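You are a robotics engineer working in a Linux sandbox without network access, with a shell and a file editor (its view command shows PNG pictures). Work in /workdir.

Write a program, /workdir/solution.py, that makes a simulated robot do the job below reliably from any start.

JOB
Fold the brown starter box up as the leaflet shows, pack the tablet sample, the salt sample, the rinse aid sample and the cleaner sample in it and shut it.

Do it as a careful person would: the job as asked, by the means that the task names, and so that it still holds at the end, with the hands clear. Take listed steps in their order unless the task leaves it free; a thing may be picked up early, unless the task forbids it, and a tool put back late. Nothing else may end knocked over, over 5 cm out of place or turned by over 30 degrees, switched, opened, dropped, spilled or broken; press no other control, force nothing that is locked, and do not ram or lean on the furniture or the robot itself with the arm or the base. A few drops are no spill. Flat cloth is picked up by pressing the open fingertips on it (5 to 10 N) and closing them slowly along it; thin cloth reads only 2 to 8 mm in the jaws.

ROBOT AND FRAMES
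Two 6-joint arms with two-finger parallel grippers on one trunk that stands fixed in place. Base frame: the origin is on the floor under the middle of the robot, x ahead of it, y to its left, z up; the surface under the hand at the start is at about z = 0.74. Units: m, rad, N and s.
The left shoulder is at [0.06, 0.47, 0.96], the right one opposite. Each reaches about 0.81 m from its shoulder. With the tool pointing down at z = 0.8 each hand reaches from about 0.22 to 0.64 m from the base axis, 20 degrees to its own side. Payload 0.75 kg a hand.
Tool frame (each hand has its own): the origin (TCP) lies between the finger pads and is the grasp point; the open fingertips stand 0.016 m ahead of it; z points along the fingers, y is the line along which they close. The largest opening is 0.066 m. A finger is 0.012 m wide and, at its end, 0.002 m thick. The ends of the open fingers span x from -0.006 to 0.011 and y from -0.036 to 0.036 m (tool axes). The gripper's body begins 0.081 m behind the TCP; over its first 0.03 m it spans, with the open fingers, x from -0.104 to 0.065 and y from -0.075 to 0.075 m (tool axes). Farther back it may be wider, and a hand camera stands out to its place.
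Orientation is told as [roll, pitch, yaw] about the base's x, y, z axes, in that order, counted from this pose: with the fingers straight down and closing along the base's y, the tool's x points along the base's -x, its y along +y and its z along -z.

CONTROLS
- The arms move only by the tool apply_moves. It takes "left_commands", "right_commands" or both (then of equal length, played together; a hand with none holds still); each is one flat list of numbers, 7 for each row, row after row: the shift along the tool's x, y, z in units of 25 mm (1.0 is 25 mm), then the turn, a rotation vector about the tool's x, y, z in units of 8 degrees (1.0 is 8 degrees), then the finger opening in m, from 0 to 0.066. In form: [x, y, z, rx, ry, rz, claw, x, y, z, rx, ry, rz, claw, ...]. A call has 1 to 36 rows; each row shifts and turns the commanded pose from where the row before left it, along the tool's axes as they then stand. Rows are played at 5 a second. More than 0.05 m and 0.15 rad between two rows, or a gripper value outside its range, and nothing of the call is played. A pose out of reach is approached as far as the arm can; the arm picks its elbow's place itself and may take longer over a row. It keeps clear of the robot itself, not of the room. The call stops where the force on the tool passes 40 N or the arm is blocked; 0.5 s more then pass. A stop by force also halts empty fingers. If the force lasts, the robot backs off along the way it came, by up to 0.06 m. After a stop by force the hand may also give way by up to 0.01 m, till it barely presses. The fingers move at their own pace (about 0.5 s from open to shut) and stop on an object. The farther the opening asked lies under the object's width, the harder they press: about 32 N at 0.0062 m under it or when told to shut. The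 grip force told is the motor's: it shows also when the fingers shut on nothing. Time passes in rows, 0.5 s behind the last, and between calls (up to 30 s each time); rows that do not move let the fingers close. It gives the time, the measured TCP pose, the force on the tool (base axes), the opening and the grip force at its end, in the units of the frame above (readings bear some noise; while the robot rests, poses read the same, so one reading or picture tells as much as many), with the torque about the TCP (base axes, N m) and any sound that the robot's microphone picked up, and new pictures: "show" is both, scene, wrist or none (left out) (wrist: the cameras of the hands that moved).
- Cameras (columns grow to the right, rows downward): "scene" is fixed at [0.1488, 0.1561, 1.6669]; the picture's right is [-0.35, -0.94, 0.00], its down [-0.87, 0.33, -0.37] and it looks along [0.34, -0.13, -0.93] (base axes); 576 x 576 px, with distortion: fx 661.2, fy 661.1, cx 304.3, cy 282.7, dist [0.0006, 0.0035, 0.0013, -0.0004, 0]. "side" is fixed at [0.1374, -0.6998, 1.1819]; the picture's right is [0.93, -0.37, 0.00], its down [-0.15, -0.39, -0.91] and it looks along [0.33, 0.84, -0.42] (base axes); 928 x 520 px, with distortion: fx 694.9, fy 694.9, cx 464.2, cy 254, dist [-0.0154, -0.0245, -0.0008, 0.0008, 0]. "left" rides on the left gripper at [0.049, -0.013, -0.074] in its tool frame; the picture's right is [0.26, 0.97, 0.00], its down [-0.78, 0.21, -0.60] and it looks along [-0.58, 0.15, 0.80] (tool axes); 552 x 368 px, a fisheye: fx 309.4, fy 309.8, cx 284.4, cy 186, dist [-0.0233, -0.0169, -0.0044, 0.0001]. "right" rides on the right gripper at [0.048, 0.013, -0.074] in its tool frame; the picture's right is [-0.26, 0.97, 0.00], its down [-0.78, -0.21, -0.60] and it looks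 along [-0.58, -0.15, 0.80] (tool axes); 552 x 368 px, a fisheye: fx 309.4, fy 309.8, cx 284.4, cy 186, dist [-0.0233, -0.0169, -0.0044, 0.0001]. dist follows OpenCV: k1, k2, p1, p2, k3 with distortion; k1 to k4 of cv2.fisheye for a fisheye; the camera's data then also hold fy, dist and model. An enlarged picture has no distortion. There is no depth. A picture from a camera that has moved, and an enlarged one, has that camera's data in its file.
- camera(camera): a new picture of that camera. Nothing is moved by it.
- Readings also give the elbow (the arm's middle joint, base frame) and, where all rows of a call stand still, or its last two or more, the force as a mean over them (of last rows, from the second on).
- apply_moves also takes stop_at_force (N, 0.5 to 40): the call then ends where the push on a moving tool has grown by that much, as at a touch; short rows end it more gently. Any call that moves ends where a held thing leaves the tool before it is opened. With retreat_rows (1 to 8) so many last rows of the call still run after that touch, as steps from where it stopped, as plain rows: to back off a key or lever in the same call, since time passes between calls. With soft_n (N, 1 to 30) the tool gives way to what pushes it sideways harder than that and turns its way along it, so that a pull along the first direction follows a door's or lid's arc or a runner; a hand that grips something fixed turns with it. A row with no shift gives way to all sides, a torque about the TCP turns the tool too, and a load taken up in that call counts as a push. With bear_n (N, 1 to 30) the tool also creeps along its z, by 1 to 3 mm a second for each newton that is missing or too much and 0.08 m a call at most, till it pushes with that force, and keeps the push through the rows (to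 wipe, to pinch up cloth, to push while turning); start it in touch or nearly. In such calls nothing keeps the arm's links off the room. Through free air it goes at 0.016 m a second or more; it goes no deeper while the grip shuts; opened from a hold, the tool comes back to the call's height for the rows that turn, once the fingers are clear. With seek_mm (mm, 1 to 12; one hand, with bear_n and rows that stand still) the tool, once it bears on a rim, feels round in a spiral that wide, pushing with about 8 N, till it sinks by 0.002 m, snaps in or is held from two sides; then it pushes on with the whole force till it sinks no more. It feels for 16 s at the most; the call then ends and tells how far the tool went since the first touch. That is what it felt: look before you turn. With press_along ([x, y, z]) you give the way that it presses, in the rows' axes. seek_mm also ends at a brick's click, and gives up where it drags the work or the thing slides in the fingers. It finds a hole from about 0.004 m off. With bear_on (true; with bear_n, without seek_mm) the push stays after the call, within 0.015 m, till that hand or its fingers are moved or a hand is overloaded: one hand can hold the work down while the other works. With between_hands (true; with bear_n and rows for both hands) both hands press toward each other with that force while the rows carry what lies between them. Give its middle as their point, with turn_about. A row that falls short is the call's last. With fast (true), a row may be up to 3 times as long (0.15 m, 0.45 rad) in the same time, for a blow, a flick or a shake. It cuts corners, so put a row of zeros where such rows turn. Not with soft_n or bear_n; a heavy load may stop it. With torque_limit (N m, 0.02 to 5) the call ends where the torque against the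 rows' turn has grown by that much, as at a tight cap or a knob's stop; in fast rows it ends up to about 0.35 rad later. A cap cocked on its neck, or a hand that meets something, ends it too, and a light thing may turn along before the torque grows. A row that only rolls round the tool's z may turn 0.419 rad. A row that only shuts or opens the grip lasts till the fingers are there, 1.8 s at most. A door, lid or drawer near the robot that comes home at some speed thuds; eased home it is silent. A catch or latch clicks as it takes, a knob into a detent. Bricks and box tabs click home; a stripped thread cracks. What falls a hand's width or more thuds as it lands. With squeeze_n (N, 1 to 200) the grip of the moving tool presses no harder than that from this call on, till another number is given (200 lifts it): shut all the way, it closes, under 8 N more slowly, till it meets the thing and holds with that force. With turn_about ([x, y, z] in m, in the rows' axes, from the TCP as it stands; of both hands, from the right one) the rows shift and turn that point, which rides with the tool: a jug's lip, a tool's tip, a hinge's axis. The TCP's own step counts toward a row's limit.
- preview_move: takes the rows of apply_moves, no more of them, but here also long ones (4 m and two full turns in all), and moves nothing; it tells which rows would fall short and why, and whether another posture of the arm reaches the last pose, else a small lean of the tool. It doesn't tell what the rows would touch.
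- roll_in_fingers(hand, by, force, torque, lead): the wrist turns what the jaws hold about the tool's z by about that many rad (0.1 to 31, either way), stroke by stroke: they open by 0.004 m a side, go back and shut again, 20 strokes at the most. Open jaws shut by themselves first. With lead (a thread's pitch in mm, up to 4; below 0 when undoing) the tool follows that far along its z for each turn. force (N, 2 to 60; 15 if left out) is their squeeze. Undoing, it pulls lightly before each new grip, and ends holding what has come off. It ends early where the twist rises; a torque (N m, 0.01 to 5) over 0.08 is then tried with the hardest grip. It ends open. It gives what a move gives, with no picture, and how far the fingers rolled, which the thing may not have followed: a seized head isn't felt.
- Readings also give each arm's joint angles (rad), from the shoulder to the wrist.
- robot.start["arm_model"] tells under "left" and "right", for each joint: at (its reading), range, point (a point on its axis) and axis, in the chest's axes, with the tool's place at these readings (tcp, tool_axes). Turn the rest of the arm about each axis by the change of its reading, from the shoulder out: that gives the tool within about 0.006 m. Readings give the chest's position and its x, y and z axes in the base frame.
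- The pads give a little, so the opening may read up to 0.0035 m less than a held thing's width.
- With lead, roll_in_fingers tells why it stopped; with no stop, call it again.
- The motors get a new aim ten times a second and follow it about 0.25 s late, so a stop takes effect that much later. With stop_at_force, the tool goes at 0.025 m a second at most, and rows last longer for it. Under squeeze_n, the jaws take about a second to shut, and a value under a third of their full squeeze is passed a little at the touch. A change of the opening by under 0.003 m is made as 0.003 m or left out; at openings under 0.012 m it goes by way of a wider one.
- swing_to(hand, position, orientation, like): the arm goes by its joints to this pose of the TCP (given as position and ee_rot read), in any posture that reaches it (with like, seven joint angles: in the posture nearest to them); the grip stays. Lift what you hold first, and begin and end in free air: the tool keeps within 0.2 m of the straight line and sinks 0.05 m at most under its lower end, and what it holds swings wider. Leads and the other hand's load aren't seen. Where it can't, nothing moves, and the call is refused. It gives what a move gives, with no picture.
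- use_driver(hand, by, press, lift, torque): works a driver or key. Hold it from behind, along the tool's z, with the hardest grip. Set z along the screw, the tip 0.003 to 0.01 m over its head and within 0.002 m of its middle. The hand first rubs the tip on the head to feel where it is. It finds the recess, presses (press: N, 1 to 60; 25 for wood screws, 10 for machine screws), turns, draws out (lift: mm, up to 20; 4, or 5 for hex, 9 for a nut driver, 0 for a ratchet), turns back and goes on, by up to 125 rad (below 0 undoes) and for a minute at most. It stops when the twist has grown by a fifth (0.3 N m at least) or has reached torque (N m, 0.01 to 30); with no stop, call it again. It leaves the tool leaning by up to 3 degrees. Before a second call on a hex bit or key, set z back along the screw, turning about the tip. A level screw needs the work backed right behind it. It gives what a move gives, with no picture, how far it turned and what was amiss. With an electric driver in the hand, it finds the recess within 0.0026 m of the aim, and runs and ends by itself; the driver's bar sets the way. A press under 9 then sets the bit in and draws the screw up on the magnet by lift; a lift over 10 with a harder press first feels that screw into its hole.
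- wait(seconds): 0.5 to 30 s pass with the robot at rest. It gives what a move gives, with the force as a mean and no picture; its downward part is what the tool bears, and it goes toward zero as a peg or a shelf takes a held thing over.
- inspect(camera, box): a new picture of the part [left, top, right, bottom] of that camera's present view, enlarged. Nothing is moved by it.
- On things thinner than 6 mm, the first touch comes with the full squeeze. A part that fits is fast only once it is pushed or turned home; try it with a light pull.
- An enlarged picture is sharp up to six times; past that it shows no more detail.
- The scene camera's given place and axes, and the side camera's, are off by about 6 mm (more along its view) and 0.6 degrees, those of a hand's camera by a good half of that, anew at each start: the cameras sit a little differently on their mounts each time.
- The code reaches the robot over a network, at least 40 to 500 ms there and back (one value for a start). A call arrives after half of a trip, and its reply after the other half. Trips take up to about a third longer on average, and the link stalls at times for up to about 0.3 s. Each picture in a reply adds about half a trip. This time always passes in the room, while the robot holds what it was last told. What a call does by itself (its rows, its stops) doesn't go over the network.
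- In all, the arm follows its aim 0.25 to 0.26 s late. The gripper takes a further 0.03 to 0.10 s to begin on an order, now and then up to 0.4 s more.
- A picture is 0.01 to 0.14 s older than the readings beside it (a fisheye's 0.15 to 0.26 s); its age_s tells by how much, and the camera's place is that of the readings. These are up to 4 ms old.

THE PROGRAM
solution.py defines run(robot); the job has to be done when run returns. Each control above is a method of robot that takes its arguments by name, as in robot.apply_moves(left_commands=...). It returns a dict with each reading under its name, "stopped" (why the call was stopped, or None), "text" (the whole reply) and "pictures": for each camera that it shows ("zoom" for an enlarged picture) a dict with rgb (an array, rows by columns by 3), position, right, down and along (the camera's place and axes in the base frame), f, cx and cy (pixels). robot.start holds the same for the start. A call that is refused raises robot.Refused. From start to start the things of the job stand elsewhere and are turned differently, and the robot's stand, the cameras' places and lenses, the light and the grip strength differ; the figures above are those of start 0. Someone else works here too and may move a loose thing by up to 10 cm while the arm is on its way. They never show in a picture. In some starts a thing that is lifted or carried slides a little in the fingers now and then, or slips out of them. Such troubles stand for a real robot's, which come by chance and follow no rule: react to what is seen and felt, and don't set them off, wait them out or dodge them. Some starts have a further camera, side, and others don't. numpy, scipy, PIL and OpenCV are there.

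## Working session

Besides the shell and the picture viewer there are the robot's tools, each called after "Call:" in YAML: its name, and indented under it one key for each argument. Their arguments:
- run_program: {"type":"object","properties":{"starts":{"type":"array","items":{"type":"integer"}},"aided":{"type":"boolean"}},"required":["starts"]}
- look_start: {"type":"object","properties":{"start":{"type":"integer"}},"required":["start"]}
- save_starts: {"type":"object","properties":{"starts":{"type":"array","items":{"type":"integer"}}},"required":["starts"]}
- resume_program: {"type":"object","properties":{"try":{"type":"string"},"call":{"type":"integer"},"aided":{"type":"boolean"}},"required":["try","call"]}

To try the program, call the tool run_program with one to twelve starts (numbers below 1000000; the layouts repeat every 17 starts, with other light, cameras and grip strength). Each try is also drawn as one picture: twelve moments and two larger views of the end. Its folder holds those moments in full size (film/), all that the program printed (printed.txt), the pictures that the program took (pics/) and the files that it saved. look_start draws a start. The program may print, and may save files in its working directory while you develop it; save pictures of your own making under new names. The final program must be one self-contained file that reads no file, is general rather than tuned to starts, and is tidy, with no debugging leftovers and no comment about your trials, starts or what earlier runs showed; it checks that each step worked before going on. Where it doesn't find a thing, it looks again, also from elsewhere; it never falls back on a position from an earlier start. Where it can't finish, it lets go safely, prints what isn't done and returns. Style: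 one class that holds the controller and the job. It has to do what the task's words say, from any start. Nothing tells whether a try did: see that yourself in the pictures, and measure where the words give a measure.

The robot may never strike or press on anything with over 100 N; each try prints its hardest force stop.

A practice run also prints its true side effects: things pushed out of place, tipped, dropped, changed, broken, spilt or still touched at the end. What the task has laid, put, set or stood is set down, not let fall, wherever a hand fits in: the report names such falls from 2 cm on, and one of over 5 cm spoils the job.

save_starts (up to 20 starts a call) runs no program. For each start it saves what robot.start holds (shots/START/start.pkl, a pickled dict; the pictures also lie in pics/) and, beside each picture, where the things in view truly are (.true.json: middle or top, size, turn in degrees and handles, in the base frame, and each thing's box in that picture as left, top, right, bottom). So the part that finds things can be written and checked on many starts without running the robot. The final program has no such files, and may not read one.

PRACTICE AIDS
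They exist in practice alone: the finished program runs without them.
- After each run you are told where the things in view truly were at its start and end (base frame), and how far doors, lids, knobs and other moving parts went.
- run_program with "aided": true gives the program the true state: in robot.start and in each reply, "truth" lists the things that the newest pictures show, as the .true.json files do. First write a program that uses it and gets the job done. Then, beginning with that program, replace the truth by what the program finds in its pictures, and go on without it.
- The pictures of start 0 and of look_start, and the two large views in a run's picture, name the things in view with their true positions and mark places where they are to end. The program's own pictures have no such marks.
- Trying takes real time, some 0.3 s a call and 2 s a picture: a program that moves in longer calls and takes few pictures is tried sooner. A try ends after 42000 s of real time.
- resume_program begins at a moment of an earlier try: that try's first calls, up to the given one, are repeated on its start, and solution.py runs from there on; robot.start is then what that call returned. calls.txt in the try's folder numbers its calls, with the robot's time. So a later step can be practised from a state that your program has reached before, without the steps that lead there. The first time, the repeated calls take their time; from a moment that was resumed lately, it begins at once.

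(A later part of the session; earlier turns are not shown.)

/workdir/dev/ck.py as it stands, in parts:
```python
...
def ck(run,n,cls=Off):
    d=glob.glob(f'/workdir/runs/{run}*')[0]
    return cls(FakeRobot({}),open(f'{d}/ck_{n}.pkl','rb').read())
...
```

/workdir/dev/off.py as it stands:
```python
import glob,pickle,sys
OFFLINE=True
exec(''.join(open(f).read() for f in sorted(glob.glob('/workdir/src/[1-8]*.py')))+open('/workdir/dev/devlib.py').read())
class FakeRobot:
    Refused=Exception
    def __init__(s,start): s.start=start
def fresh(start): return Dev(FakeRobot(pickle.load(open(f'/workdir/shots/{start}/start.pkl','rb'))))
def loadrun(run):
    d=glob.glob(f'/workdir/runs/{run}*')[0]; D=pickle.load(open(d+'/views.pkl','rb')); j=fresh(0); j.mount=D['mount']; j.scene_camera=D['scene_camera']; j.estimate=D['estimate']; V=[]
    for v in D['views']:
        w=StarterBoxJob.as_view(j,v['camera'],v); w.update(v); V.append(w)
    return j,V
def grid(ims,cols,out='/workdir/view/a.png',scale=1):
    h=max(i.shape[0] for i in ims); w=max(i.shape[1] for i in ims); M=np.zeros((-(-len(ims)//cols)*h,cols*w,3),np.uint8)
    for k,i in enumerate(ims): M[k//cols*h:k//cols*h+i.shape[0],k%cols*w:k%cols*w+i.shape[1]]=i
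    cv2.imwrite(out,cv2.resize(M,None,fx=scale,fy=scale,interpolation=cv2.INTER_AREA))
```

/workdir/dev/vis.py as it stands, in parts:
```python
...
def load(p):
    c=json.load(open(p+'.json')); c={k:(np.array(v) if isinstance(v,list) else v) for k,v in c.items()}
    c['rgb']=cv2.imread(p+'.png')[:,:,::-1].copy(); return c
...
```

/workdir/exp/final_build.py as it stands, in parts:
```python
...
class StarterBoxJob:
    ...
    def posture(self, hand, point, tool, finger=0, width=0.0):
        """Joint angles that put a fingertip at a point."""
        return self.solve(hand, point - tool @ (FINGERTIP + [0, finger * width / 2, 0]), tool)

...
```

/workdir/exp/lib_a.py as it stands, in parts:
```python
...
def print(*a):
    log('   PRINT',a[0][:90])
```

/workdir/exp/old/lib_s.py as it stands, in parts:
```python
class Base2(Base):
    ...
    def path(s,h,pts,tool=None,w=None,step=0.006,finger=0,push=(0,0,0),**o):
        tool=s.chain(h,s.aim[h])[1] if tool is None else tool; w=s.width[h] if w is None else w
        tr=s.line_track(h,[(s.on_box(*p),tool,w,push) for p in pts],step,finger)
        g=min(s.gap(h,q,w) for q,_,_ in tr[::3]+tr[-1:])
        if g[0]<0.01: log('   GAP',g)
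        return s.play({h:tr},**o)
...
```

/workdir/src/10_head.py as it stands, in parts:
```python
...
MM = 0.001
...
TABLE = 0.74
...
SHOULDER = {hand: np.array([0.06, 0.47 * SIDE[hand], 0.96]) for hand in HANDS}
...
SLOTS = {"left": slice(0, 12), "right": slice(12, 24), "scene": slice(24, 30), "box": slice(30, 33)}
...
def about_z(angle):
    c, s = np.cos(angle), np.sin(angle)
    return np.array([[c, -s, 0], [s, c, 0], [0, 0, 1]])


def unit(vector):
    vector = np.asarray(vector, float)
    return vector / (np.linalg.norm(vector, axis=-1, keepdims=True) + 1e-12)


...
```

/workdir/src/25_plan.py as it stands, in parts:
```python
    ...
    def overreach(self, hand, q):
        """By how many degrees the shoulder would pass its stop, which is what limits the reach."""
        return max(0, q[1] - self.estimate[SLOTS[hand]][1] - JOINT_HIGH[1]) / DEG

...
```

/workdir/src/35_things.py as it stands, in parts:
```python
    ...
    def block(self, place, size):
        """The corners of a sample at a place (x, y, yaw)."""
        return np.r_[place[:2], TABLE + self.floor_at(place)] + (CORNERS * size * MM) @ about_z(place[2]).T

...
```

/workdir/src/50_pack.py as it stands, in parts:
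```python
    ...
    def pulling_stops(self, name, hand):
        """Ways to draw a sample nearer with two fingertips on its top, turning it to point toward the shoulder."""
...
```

```bash
cd /workdir && ls runs/117_start44 runs/117_start44/film runs/117_start44/pics | head -80; sed -n 1110,1145p runs/117_start44/calls.txt | cut -c1-220; cat src/25_plan.py
```

```text
runs/117_start44:
calls.txt
ck_33.pkl
ck_34.pkl
ck_35.pkl
ck_36.pkl
ck_37.pkl
ck_38.pkl
ck_39.pkl
ck_40.pkl
ck_41.pkl
ck_42.pkl
ck_43.pkl
ck_44.pkl
ck_45.pkl
ck_46.pkl
film
film.png
log.txt
pics
printed.txt
solution.py
views.pkl

runs/117_start44/film:
00_0s.png
01_49s.png
02_123s.png
03_198s.png
04_308s.png
05_481s.png
06_738s.png
07_912s.png
08_1122s.png
09_1384s.png
10_1891s.png
11_2075s.png

runs/117_start44/pics:
1180_zoom.json
1180_zoom.png
1181_zoom.json
1181_zoom.png
1182_zoom.json
1182_zoom.png
1183_zoom.json
1183_zoom.png
1184_zoom.json
1184_zoom.png
1185_scene.json
1185_scene.png
1193_right.json
1193_right.png
1196_zoom.json
1196_zoom.png
1197_zoom.json
1197_zoom.png
1202_right.json
1202_right.png
1209_zoom.json
1209_zoom.png
1210_zoom.json
1210_zoom.png
1216_right.json
1216_right.png
1223_zoom.json
1223_zoom.png
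1224_zoom.json
1224_zoom.png
1230_right.json
1230_right.png
1237_zoom.json
1237_zoom.png
1238_zoom.json
1238_zoom.png
1244_right.json
1244_right.png
1251_zoom.json
1251_zoom.png
1252_zoom.json
1110 1921.7 s inspect
1111 1922.2 s inspect
1112 1922.9 s inspect
1113 1923.3 s inspect
1114 1923.7 s camera
1115 1925.6 s apply_moves
1116 1927.9 s swing_to
1117 1929.6 s apply_moves
1118 1930.4 s apply_moves
1119 1931.3 s apply_moves
1120 1932.1 s apply_moves
1121 1933.3 s wait
1122 1933.5 s camera
1123 1935.9 s apply_moves
1124 1938.0 s swing_to
1125 1938.2 s inspect
1126 1938.8 s inspect
1127 1942.6 s swing_to
1128 1944.2 s apply_moves
1129 1945.1 s apply_moves
1130 1946.3 s wait
1131 1946.4 s camera
1132 1949.4 s apply_moves
1133 1951.1 s apply_moves
1134 1952.0 s apply_moves
1135 1957.9 s apply_moves
1136 1960.8 s apply_moves
1137 1962.9 s swing_to
1138 1963.1 s inspect
1139 1963.6 s inspect
1140 1966.0 s apply_moves
1141 1968.6 s swing_to
1142 1970.3 s apply_moves
1143 1971.2 s apply_moves
1144 1972.3 s wait
1145 1972.5 s camera

    def trace(self, hand, stops, finger=0, step=0.005, most=5.0, extra=FREE):
        """Lead a fingertip from stop to stop against a load; what it lags is made up by a push of at most so many N."""
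        for point, tool, width, push in stops:
            self.glide(hand, point, tool, width, push + extra, step, finger)
            slope = self.tip_jacobian(hand, self.aim[hand])
            lag = point - self.tip(hand, finger, width=width)
            extra = extra + 0.7 * np.linalg.solve(slope / STIFFNESS @ slope.T, lag)
            extra = extra * min(1.0, most / (np.linalg.norm(extra) + 1e-9))
        return extra

    def come_down(self, hand, stop, finger=0):
        """Swing to above a stop and lower the fingertip to it."""
        point, tool, width, _ = stop
        above = np.r_[point[:2], max(point[2] + 0.03, TABLE + HOVER)]
        self.set_width(hand, width)
        self.swing(hand, self.posture(hand, above, tool, finger, width))
        self.glide(hand, point, tool, finger=finger, step=0.012)

    def withdraw(self, hand, way=FREE):
        """Ease the push, then leave by a shift and upward, and park."""
        tool, width = self.chain(hand, self.aim[hand])[1], self.width[hand]
        here = self.tip(hand, 0, self.aim[hand], width)
        clear = here + way + UP * 0.004
        above = np.r_[clear[:2], max(clear[2] + 0.03, TABLE + HOVER)]
        track = [(self.aim[hand], width, self.push[hand] * share) for share in (0.5, 0.0)]
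        track += self.line_track(hand, [(clear, tool, width, FREE), (above, tool, width, FREE)], 0.012, start=track[-1])
        self.play({hand: track})
        self.park(hand)

    def park(self, hand):
        if np.abs(self.aim[hand] - self.parked(hand)).max() > 0.01:
            self.swing(hand, self.parked(hand))

    def back_off(self):
        """Let go of whatever the hands hold or press, and take them out of the way."""
        for hand in sorted(HANDS, key=lambda hand: np.linalg.norm(self.push[hand])) * 2:
            try:
                if self.tip(hand)[2] < TABLE + 0.19:
                    self.set_width(hand, min(self.reply[hand + "_width"] + 0.012, OPEN))
                    self.withdraw(hand, -self.chain(hand, self.aim[hand])[1][:, 2] * 0.03)
                self.park(hand)
            except (Setback, self.robot.Refused):
                self.start_afresh(hand)

    # ------------------------------------------------------------------ keeping clear

    @staticmethod
    def panel_grids():
        """Points all over each panel."""
        grids = {}
        for name, (_, _, _, corners, _) in PANELS.items():
            corners = np.array(corners, np.float32)
            spans = [np.linspace(low, high, 2 + int((high - low) / 8)) for low, high in zip(corners.min(0), corners.max(0))]
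            grids[name] = np.array([(x, y, 0) for x in spans[0] for y in spans[1]
                                    if cv2.pointPolygonTest(corners, (float(x), float(y)), True) > -0.5]) * MM
        return grids

    def card_points(self, skip=()):
        """Points on those panels that stand up from the table."""
        points = np.vstack([shift + self.grids[name] @ axes.T
                            for name, (shift, axes) in self.panel_frames().items() if name not in skip])
        return points[points[:, 2] > TABLE + 0.007]

    def arm_points(self, hand, poses):
        """Points all over an arm in some poses of (joints, opening)."""
        shares = np.array([0.0, 0.25, 0.5])[:, None, None, None]
        points = np.vstack([(part[:, None] * shares + part * (1 - shares)).reshape(-1, 3)
                            for q, width in poses for part in self.arm_parts(hand, q, width)[:-1]])
        return np.unique(np.round(points / 0.008), axis=0) * 0.008

    def gap(self, hand, q, width, points):
        """About how far a hand is from the nearest of some points."""
        tcp, tool, _, _ = self.chain(hand, q)
        local = (points - tcp) @ tool
        local = local[np.linalg.norm(local + [0, 0, 0.1], axis=1) < 0.16]
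        if not len(local):
            return 0.04
        local[:, 1] = np.abs(local[:, 1])
        fingers = ((local - [0, width / 2, 0]) @ FINGER_FACES[:, :3].T + FINGER_FACES[:, 3]).max(1).min()
        blocks = np.maximum(HAND_BLOCKS[:, 0] - local[:, None], local[:, None] - HAND_BLOCKS[:, 1]).max(2).min()
        return min(fingers, blocks)

    def crowding(self, hand, q, width, card, arm):
        """By how many mm a hand lacks room from the table, the trunk, points on the card and points on the other arm."""
        tcp, tool, _, _ = self.chain(hand, q)
        body = tcp + np.vstack([part[4:] if len(part) > 8 else part for part in self.hand_parts(width)]) @ tool.T
        lacks = [TABLE + 0.012 - body[:, 2].min(),
                 0.008 + np.minimum(TRUNK_FRONT - body[:, 0], TRUNK_TOP - body[:, 2]).max(),
                 0.006 - self.gap(hand, q, width, card), 0.022 - self.gap(hand, q, width, arm)]
        return np.maximum(lacks, 0) / MM

    def overreach(self, hand, q):
        """By how many degrees the shoulder would pass its stop, which is what limits the reach."""
        return max(0, q[1] - self.estimate[SLOTS[hand]][1] - JOINT_HIGH[1]) / DEG

    def strain(self, hand, q):
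        """By how many degrees joints come too near their ends."""
        excess = np.maximum(np.maximum(EASY_LOW - q, q - EASY_HIGH), 0).sum() / DEG
        return excess + excess ** 2 / 10 + 20 * self.overreach(hand, q)

    def rate(self, hand, options, card=None, arm=None):
        """Of options (cost, finger, stops), the one that the arm reaches best and with room to spare, and its poses."""
        card, arm = (np.zeros((0, 3)) if points is None else points for points in (card, arm))
        rated = []
        for cost, finger, stops in options:
            keys = [stops[i] for i in np.unique(np.linspace(0, len(stops) - 1, 5).round().astype(int))]
            poses = [(self.posture(hand, point, tool, finger, width), width) for point, tool, width, _ in keys]
            cost += np.abs(np.diff([q for q, _ in poses], axis=0)).max(initial=0) // 2.6 * 100
            rated.append((cost + max(self.strain(hand, q) for q, _ in poses), finger, stops, poses))
        best = (np.inf,)
        for cost, finger, stops, poses in sorted(rated, key=lambda entry: entry[0]):
            if cost >= best[0]:
                break
            lacks = np.max([self.crowding(hand, q, width, card, arm) for q, width in poses], 0)
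            if cost + 2 * lacks.sum() < best[0]:
                best = cost + 2 * lacks.sum(), finger, stops, poses, lacks
        self.note_choice(hand, *best)
        return best[:4]

    def choose(self, hand, options, card=None, arm=None):
        cost, *choice = self.rate(hand, options, card, arm)
        if cost > WORST_COST:
            raise Setback(f"the {hand} hand has no good way there")
        return choice

    def note_choice(self, hand, cost, finger, stops, poses, lacks):
        pass

    def bearing(self, hand, point):
        """The heading from a shoulder to a point, in degrees."""
        return np.arctan2(*(point - SHOULDER[hand])[1::-1]) / DEG

    def hold_down(self, hand, spots, poses, force=13.0, widths=(OPEN, 0.035, 0.01), height=CARD):
        """Press the box on the table with both fingertips, clear of the other hand in the given poses."""
        options = []
        for cost, spot in spots:
            point = self.on_box(*spot, height)
            for veer in range(-90, 91, 15):
                for tilt in range(0, 46, 5):
                    tool = attitude(self.bearing(hand, point) + veer, tilt)
                    corner = UP * abs(tool[2] @ [4.8, 0, 0.4]) * MM
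                    options += [(cost + abs(veer) / 30 + abs(tilt - 20) / 10 + (OPEN - width) * 60, 0,
                                 [(point + corner, tool, width, FREE)]) for width in widths]
        card = self.obstacles(SAMPLES if height > CARD else ())
        _, stops, _ = self.choose(hand, options, card, self.arm_points(OTHER[hand], poses))
        point, tool, width, _ = stops[0]
        self.come_down(hand, (point + UP * 0.008, tool, width, FREE))
        self.settle(hand, 1.5 * MM)
        self.play({hand: [(self.posture(hand, point + UP * above, tool), width, -UP * force * share)
                          for above, share in ((0.004, 0), (0.001, 0), (0, 0.15), (0, 0.4), (0, 0.7), (0, 1))]})
        return point
```

View /workdir/runs/117_start44/film.png

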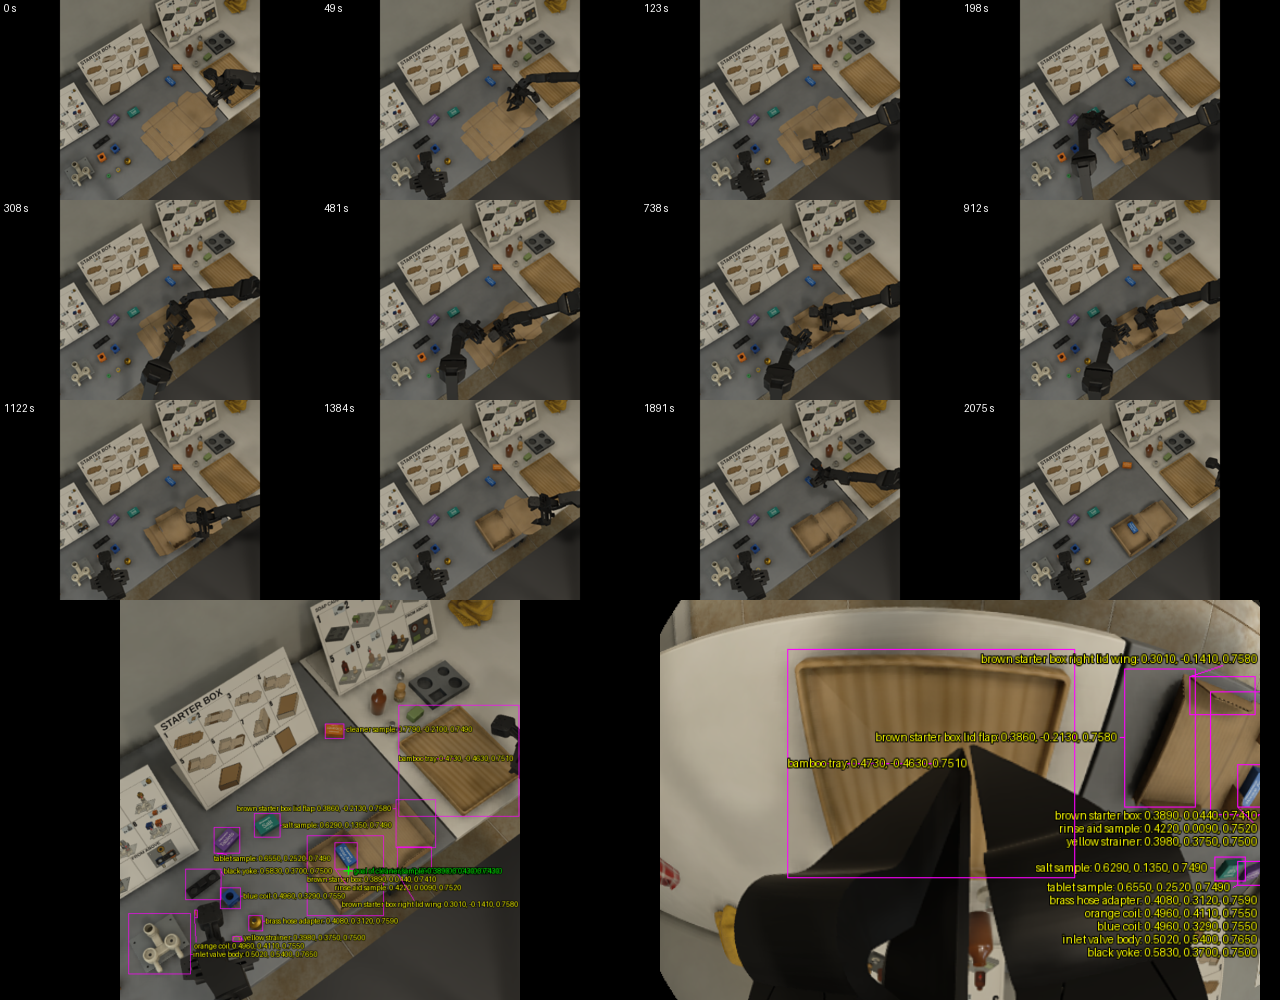

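```bash
cd /workdir && cat dev/ck.py dev/t_reach.py | head -80; export OMP_NUM_THREADS=1; python3 - <<'EOF'
import sys,pickle,glob
sys.path.insert(0,'dev')
import numpy as np
st=pickle.load(open(sorted(glob.glob('shots/*/start.pkl'))[0],'rb'))
for j in st['arm_model']['right']['joints'] if 'joints' in st['arm_model']['right'] else st['arm_model']['right']: print(j)
EOF
```

```text
exec(open('/workdir/dev/off.py').read())
def log(*a): builtins.print(*a)
class Halt(Exception): pass
class Off(Dev):
    def note_choice(s,hand,cost,finger,stops,poses,lacks):
        if getattr(s,'quiet',0): return
        print('  choice',hand,'cost %.0f'%cost,'lacks',lacks.round(0),'at',s.in_box(stops[0][0]).round(0),'z',(stops[0][1][:,2]@about_z(s.yaw())).round(2))
        for q,w in poses[::2]: print('      q',np.degrees(q).round(0))
    def play(s,*a,**k): raise Halt()
    def swing(s,*a,**k): raise Halt()
def ck(run,n,cls=Off):
    d=glob.glob(f'/workdir/runs/{run}*')[0]
    return cls(FakeRobot({}),open(f'{d}/ck_{n}.pkl','rb').read())
def plan(f,*a):
    try: f(*a)
    except Halt: pass
exec(open('/workdir/dev/ck.py').read())
j=ck('116_start44',35); print(j.samples['cleaner'],np.degrees(j.estimate[SLOTS['right']][:6]).round(1))
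print([(k['range']) for k in fresh(0).robot.start['arm_model']['right']['joints']] if 'joints' in fresh(0).robot.start['arm_model']['right'] else fresh(0).robot.start['arm_model']['right'])
for z in(0.012,0.02):
  for roll,finger,width in((0,0,0.0),(90,1,0.066),(90,-1,0.066),(180,0,0)):
    out=[]
    for tilt in(42,48,52,56,60,65,70,75):
        best=0
        for r in np.arange(0.6,0.85,0.002):
            tool=attitude(20,tilt,roll); p=SHOULDER['right']+about_z(20*DEG)[:,0]*r; p[2]=TABLE+z
            q=j.posture('right',p,tool,finger,width)
            if q[1]<1.17 and q[2]>0.42: best=r; Q=q
        tcp,tool,_,_=j.chain('right',Q); body=tcp+np.vstack([part[4:] if len(part)>8 else part for part in j.hand_parts(width)])@tool.T
        out.append('%d:%.0f(%.0f;%.0f,%.0f,%.0f)'%(tilt,best*1e3,(body[:,2].min()-TABLE)*1e3,*np.degrees(Q[[1,2,4]])))
    print(z,roll,finger,*out)
at
range
point
axis
slides
tcp
tool_axes
```

View /workdir/runs/117_start44/pics/1216_right.png

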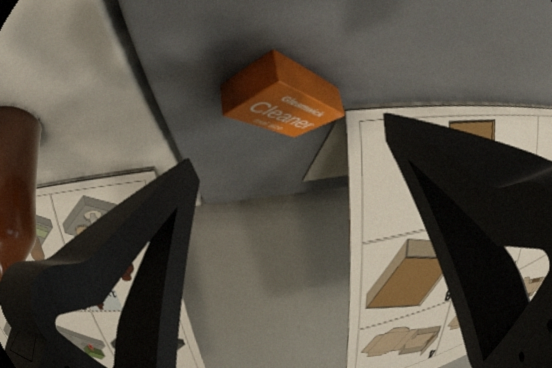

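```bash
cd /workdir && export OMP_NUM_THREADS=1; cat > dev/t_pull.py <<'EOF'
exec(open('/workdir/dev/ck.py').read())
j=ck('117_start44',35); j.quiet=0
print(j.samples['cleaner'],np.degrees(j.estimate[SLOTS['right']][:6]).round(1))
print(fresh(0).robot.start['arm_model']['right']['range'])
place,size=j.samples['cleaner']
cost,hand,stops=j.pulling_stops('cleaner','right')
def loc(p): return ((p[:2]-place[:2])@about_z(place[2])[:2,:2]/MM).round(1), round((p[2]-TABLE)/MM,1), round(np.linalg.norm((p-SHOULDER['right'])[:2]),4)
for p,t,w,_ in stops: print(loc(p),w,np.degrees(j.posture('right',p,t)).round(1), j.overreach('right',j.posture('right',p,t)))
point,tool=stops[1][:2]; point=point+np.array([7,3,0])*MM
print(loc(point))
while j.overreach('right',j.posture('right',point,tool))>0: point=point+unit((SHOULDER['right']-point)*[1,1,0])*MM
print(loc(point))
for c in j.block(place,size)[1::2]: print(loc(c))
print('true',np.linalg.norm(np.array([0.779,-0.21])-SHOULDER['right'][:2]))
EOF
python3 dev/t_pull.py; python3 dev/t_reach.py 2>&1 | tail -9 | cut -c1-250; head -30 runs/117_start44/log.txt | cut -c1-200
```

```text
(array([ 0.78, -0.2 ,  0.88]), (56, 36, 18)) [-0.2 -0.2  0.   3.  -1.9 -2.6]
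[[-3.05433, 3.05433], [-1.81514, 1.22173], [0.0, 0.0], [0.03491, 3.10669], [-3.05433, 3.05433], [-1.8326, 2.19911], [-3.05433, 3.05433]]
  choice right cost 123 lacks [0. 0. 0. 0.] at [-350.  263.   52.] z [-0.63 -0.24 -0.74]
      q [21. 63. 43. -0. 31.  0.]
      q [21. 54. 70. -0. 14.  0.]
(array([-36.4,  20.7]), np.float64(52.3), np.float64(0.7248)) 0.066 [20.8 63.3 43.5 -0.  31.2  0. ] 0.0
(array([-18.9,  10.8]), np.float64(20.0), np.float64(0.7449)) 0.002755006568958529 [20.8 68.2 46.3 -0.  12.6  0.1] 1.3416062203369532
(array([-84.2,  47.6]), np.float64(20.0), np.float64(0.6699)) 0.002755006568958529 [20.8 53.9 69.8 -0.  14.3  0. ] 0.0
(array([-12.1,   7.3]), np.float64(20.0), np.float64(0.7525))
(array([-23.4,  13.7]), np.float64(20.0), np.float64(0.7395))
(array([-28., -18.]), np.float64(18.0), np.float64(0.7517))
(array([-28.,  18.]), np.float64(18.0), np.float64(0.7334))
(array([ 28., -18.]), np.float64(18.0), np.float64(0.7999))
(array([28., 18.]), np.float64(18.0), np.float64(0.7828))
true 0.7645658899009294
{'at': [0.91141, 0.30613, 0.0, 1.33971, 0.00035, 1.51163, 0.90617], 'range': [[-3.05433, 3.05433], [-1.81514, 1.22173], [0.0, 0.0], [0.03491, 3.10669], [-3.05433, 3.05433], [-1.8326, 2.19911], [-3.05433, 3.05433]], 'point': [[0.06, -0.47, -0.0481], [
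0.012 0 0 42:722(34;67,44,27) 48:730(23;67,48,17) 52:736(15;67,50,11) 56:738(8;67,53,4) 60:738(0;67,56,3) 65:736(-9;67,59,11) 70:730(-18;67,64,20) 75:720(-27;67,68,30)
0.012 90 1 42:738(-16;67,49,22) 48:742(-27;67,53,12) 52:742(-33;67,56,5) 56:738(-39;67,60,3) 60:734(-45;67,63,10) 65:724(-53;67,67,19) 70:708(-59;67,73,30) 75:688(-67;67,78,40)
0.012 90 -1 42:706(28;67,40,31) 48:720(22;67,43,22) 52:728(19;67,45,16) 56:734(15;67,47,10) 60:738(12;67,50,3) 65:740(7;67,54,5) 70:740(3;67,57,14) 75:738(-3;67,60,22)
0.012 180 0 42:724(30;67,45,26) 48:732(13;67,49,16) 52:736(2;67,51,10) 56:738(-9;67,54,3) 60:738(-20;67,57,3) 65:734(-34;67,61,13) 70:728(-47;67,65,22) 75:716(-60;67,69,31)
0.02 0 0 42:724(42;67,43,28) 48:734(31;67,46,19) 52:740(23;67,48,13) 56:742(16;67,51,6) 60:744(8;67,53,0) 65:742(-1;67,57,9) 70:736(-10;67,62,19) 75:726(-19;67,67,28)
0.02 90 1 42:742(-8;67,47,24) 48:746(-19;67,52,14) 52:746(-25;67,55,7) 56:744(-31;67,58,1) 60:740(-37;67,61,8) 65:732(-45;67,65,17) 70:718(-51;67,70,27) 75:698(-59;67,76,38)
0.02 90 -1 42:708(36;67,39,32) 48:722(30;67,42,23) 52:730(27;67,44,17) 56:736(23;66,46,11) 60:742(20;67,48,5) 65:746(15;67,51,3) 70:746(11;67,55,12) 75:742(5;67,59,21)
0.02 180 0 42:726(38;66,44,27) 48:736(21;67,47,18) 52:740(10;67,50,12) 56:742(-1;67,52,5) 60:744(-12;67,54,1) 65:740(-26;67,59,11) 70:734(-39;67,63,20) 75:724(-52;67,67,29)
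   PRINT packing the cleaner sample: the cleaner sample is no longer where it was
33 c1126 t1938 pull_sample cleaner | r81 r81 l19 r83 seen 0.00 None =>     
34 c1139 t1963 pull_sample cleaner | l19 seen 0.99 [6, 2, 0] =>     
35 c1153 t1989 pull_sample cleaner | l19 seen 0.97 [7, 3, -1] =>     
36 c1167 t2014 pull_sample cleaner | l19 seen 0.98 [7, 3, -1] =>     
37 c1180 t2039 pull_sample cleaner | l18 seen 0.97 [7, 3, -1] =>     
38 c1192 t2062 pull_sample cleaner | l18 seen 0.97 [8, 3, -1] =>     
   PRINT packing the cleaner sample: there is no room to take the cleaner sample
39 c1194 t2062 pack cleaner | l19 =>     
   PRINT packing the cleaner sample: there is no room to take the cleaner sample
40 c1196 t2062 pack cleaner | l18 =>     
   PRINT packing the cleaner sample: there is no room to take the cleaner sample
41 c1198 t2062 pack cleaner | l19 =>     
   PRINT packing the cleaner sample: there is no room to take the cleaner sample
42 c1200 t2062 pack cleaner | l19 =>     
   PRINT packing the cleaner sample: there is no room to take the cleaner sample
43 c1202 t2062 pack cleaner | l18 =>     
   PRINT packing the cleaner sample: there is no room to take the cleaner sample
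44 c1204 t2062 pack cleaner | l18 =>     
   PRINT packing the cleaner sample: there is no room to take the cleaner sample
45 c1206 t2062 pack cleaner | l19 =>     
   PRINT packing the cleaner sample: there is no room to take the cleaner sample
46 c1208 t2062 pack cleaner | l19 =>     
UNFINISHED
```

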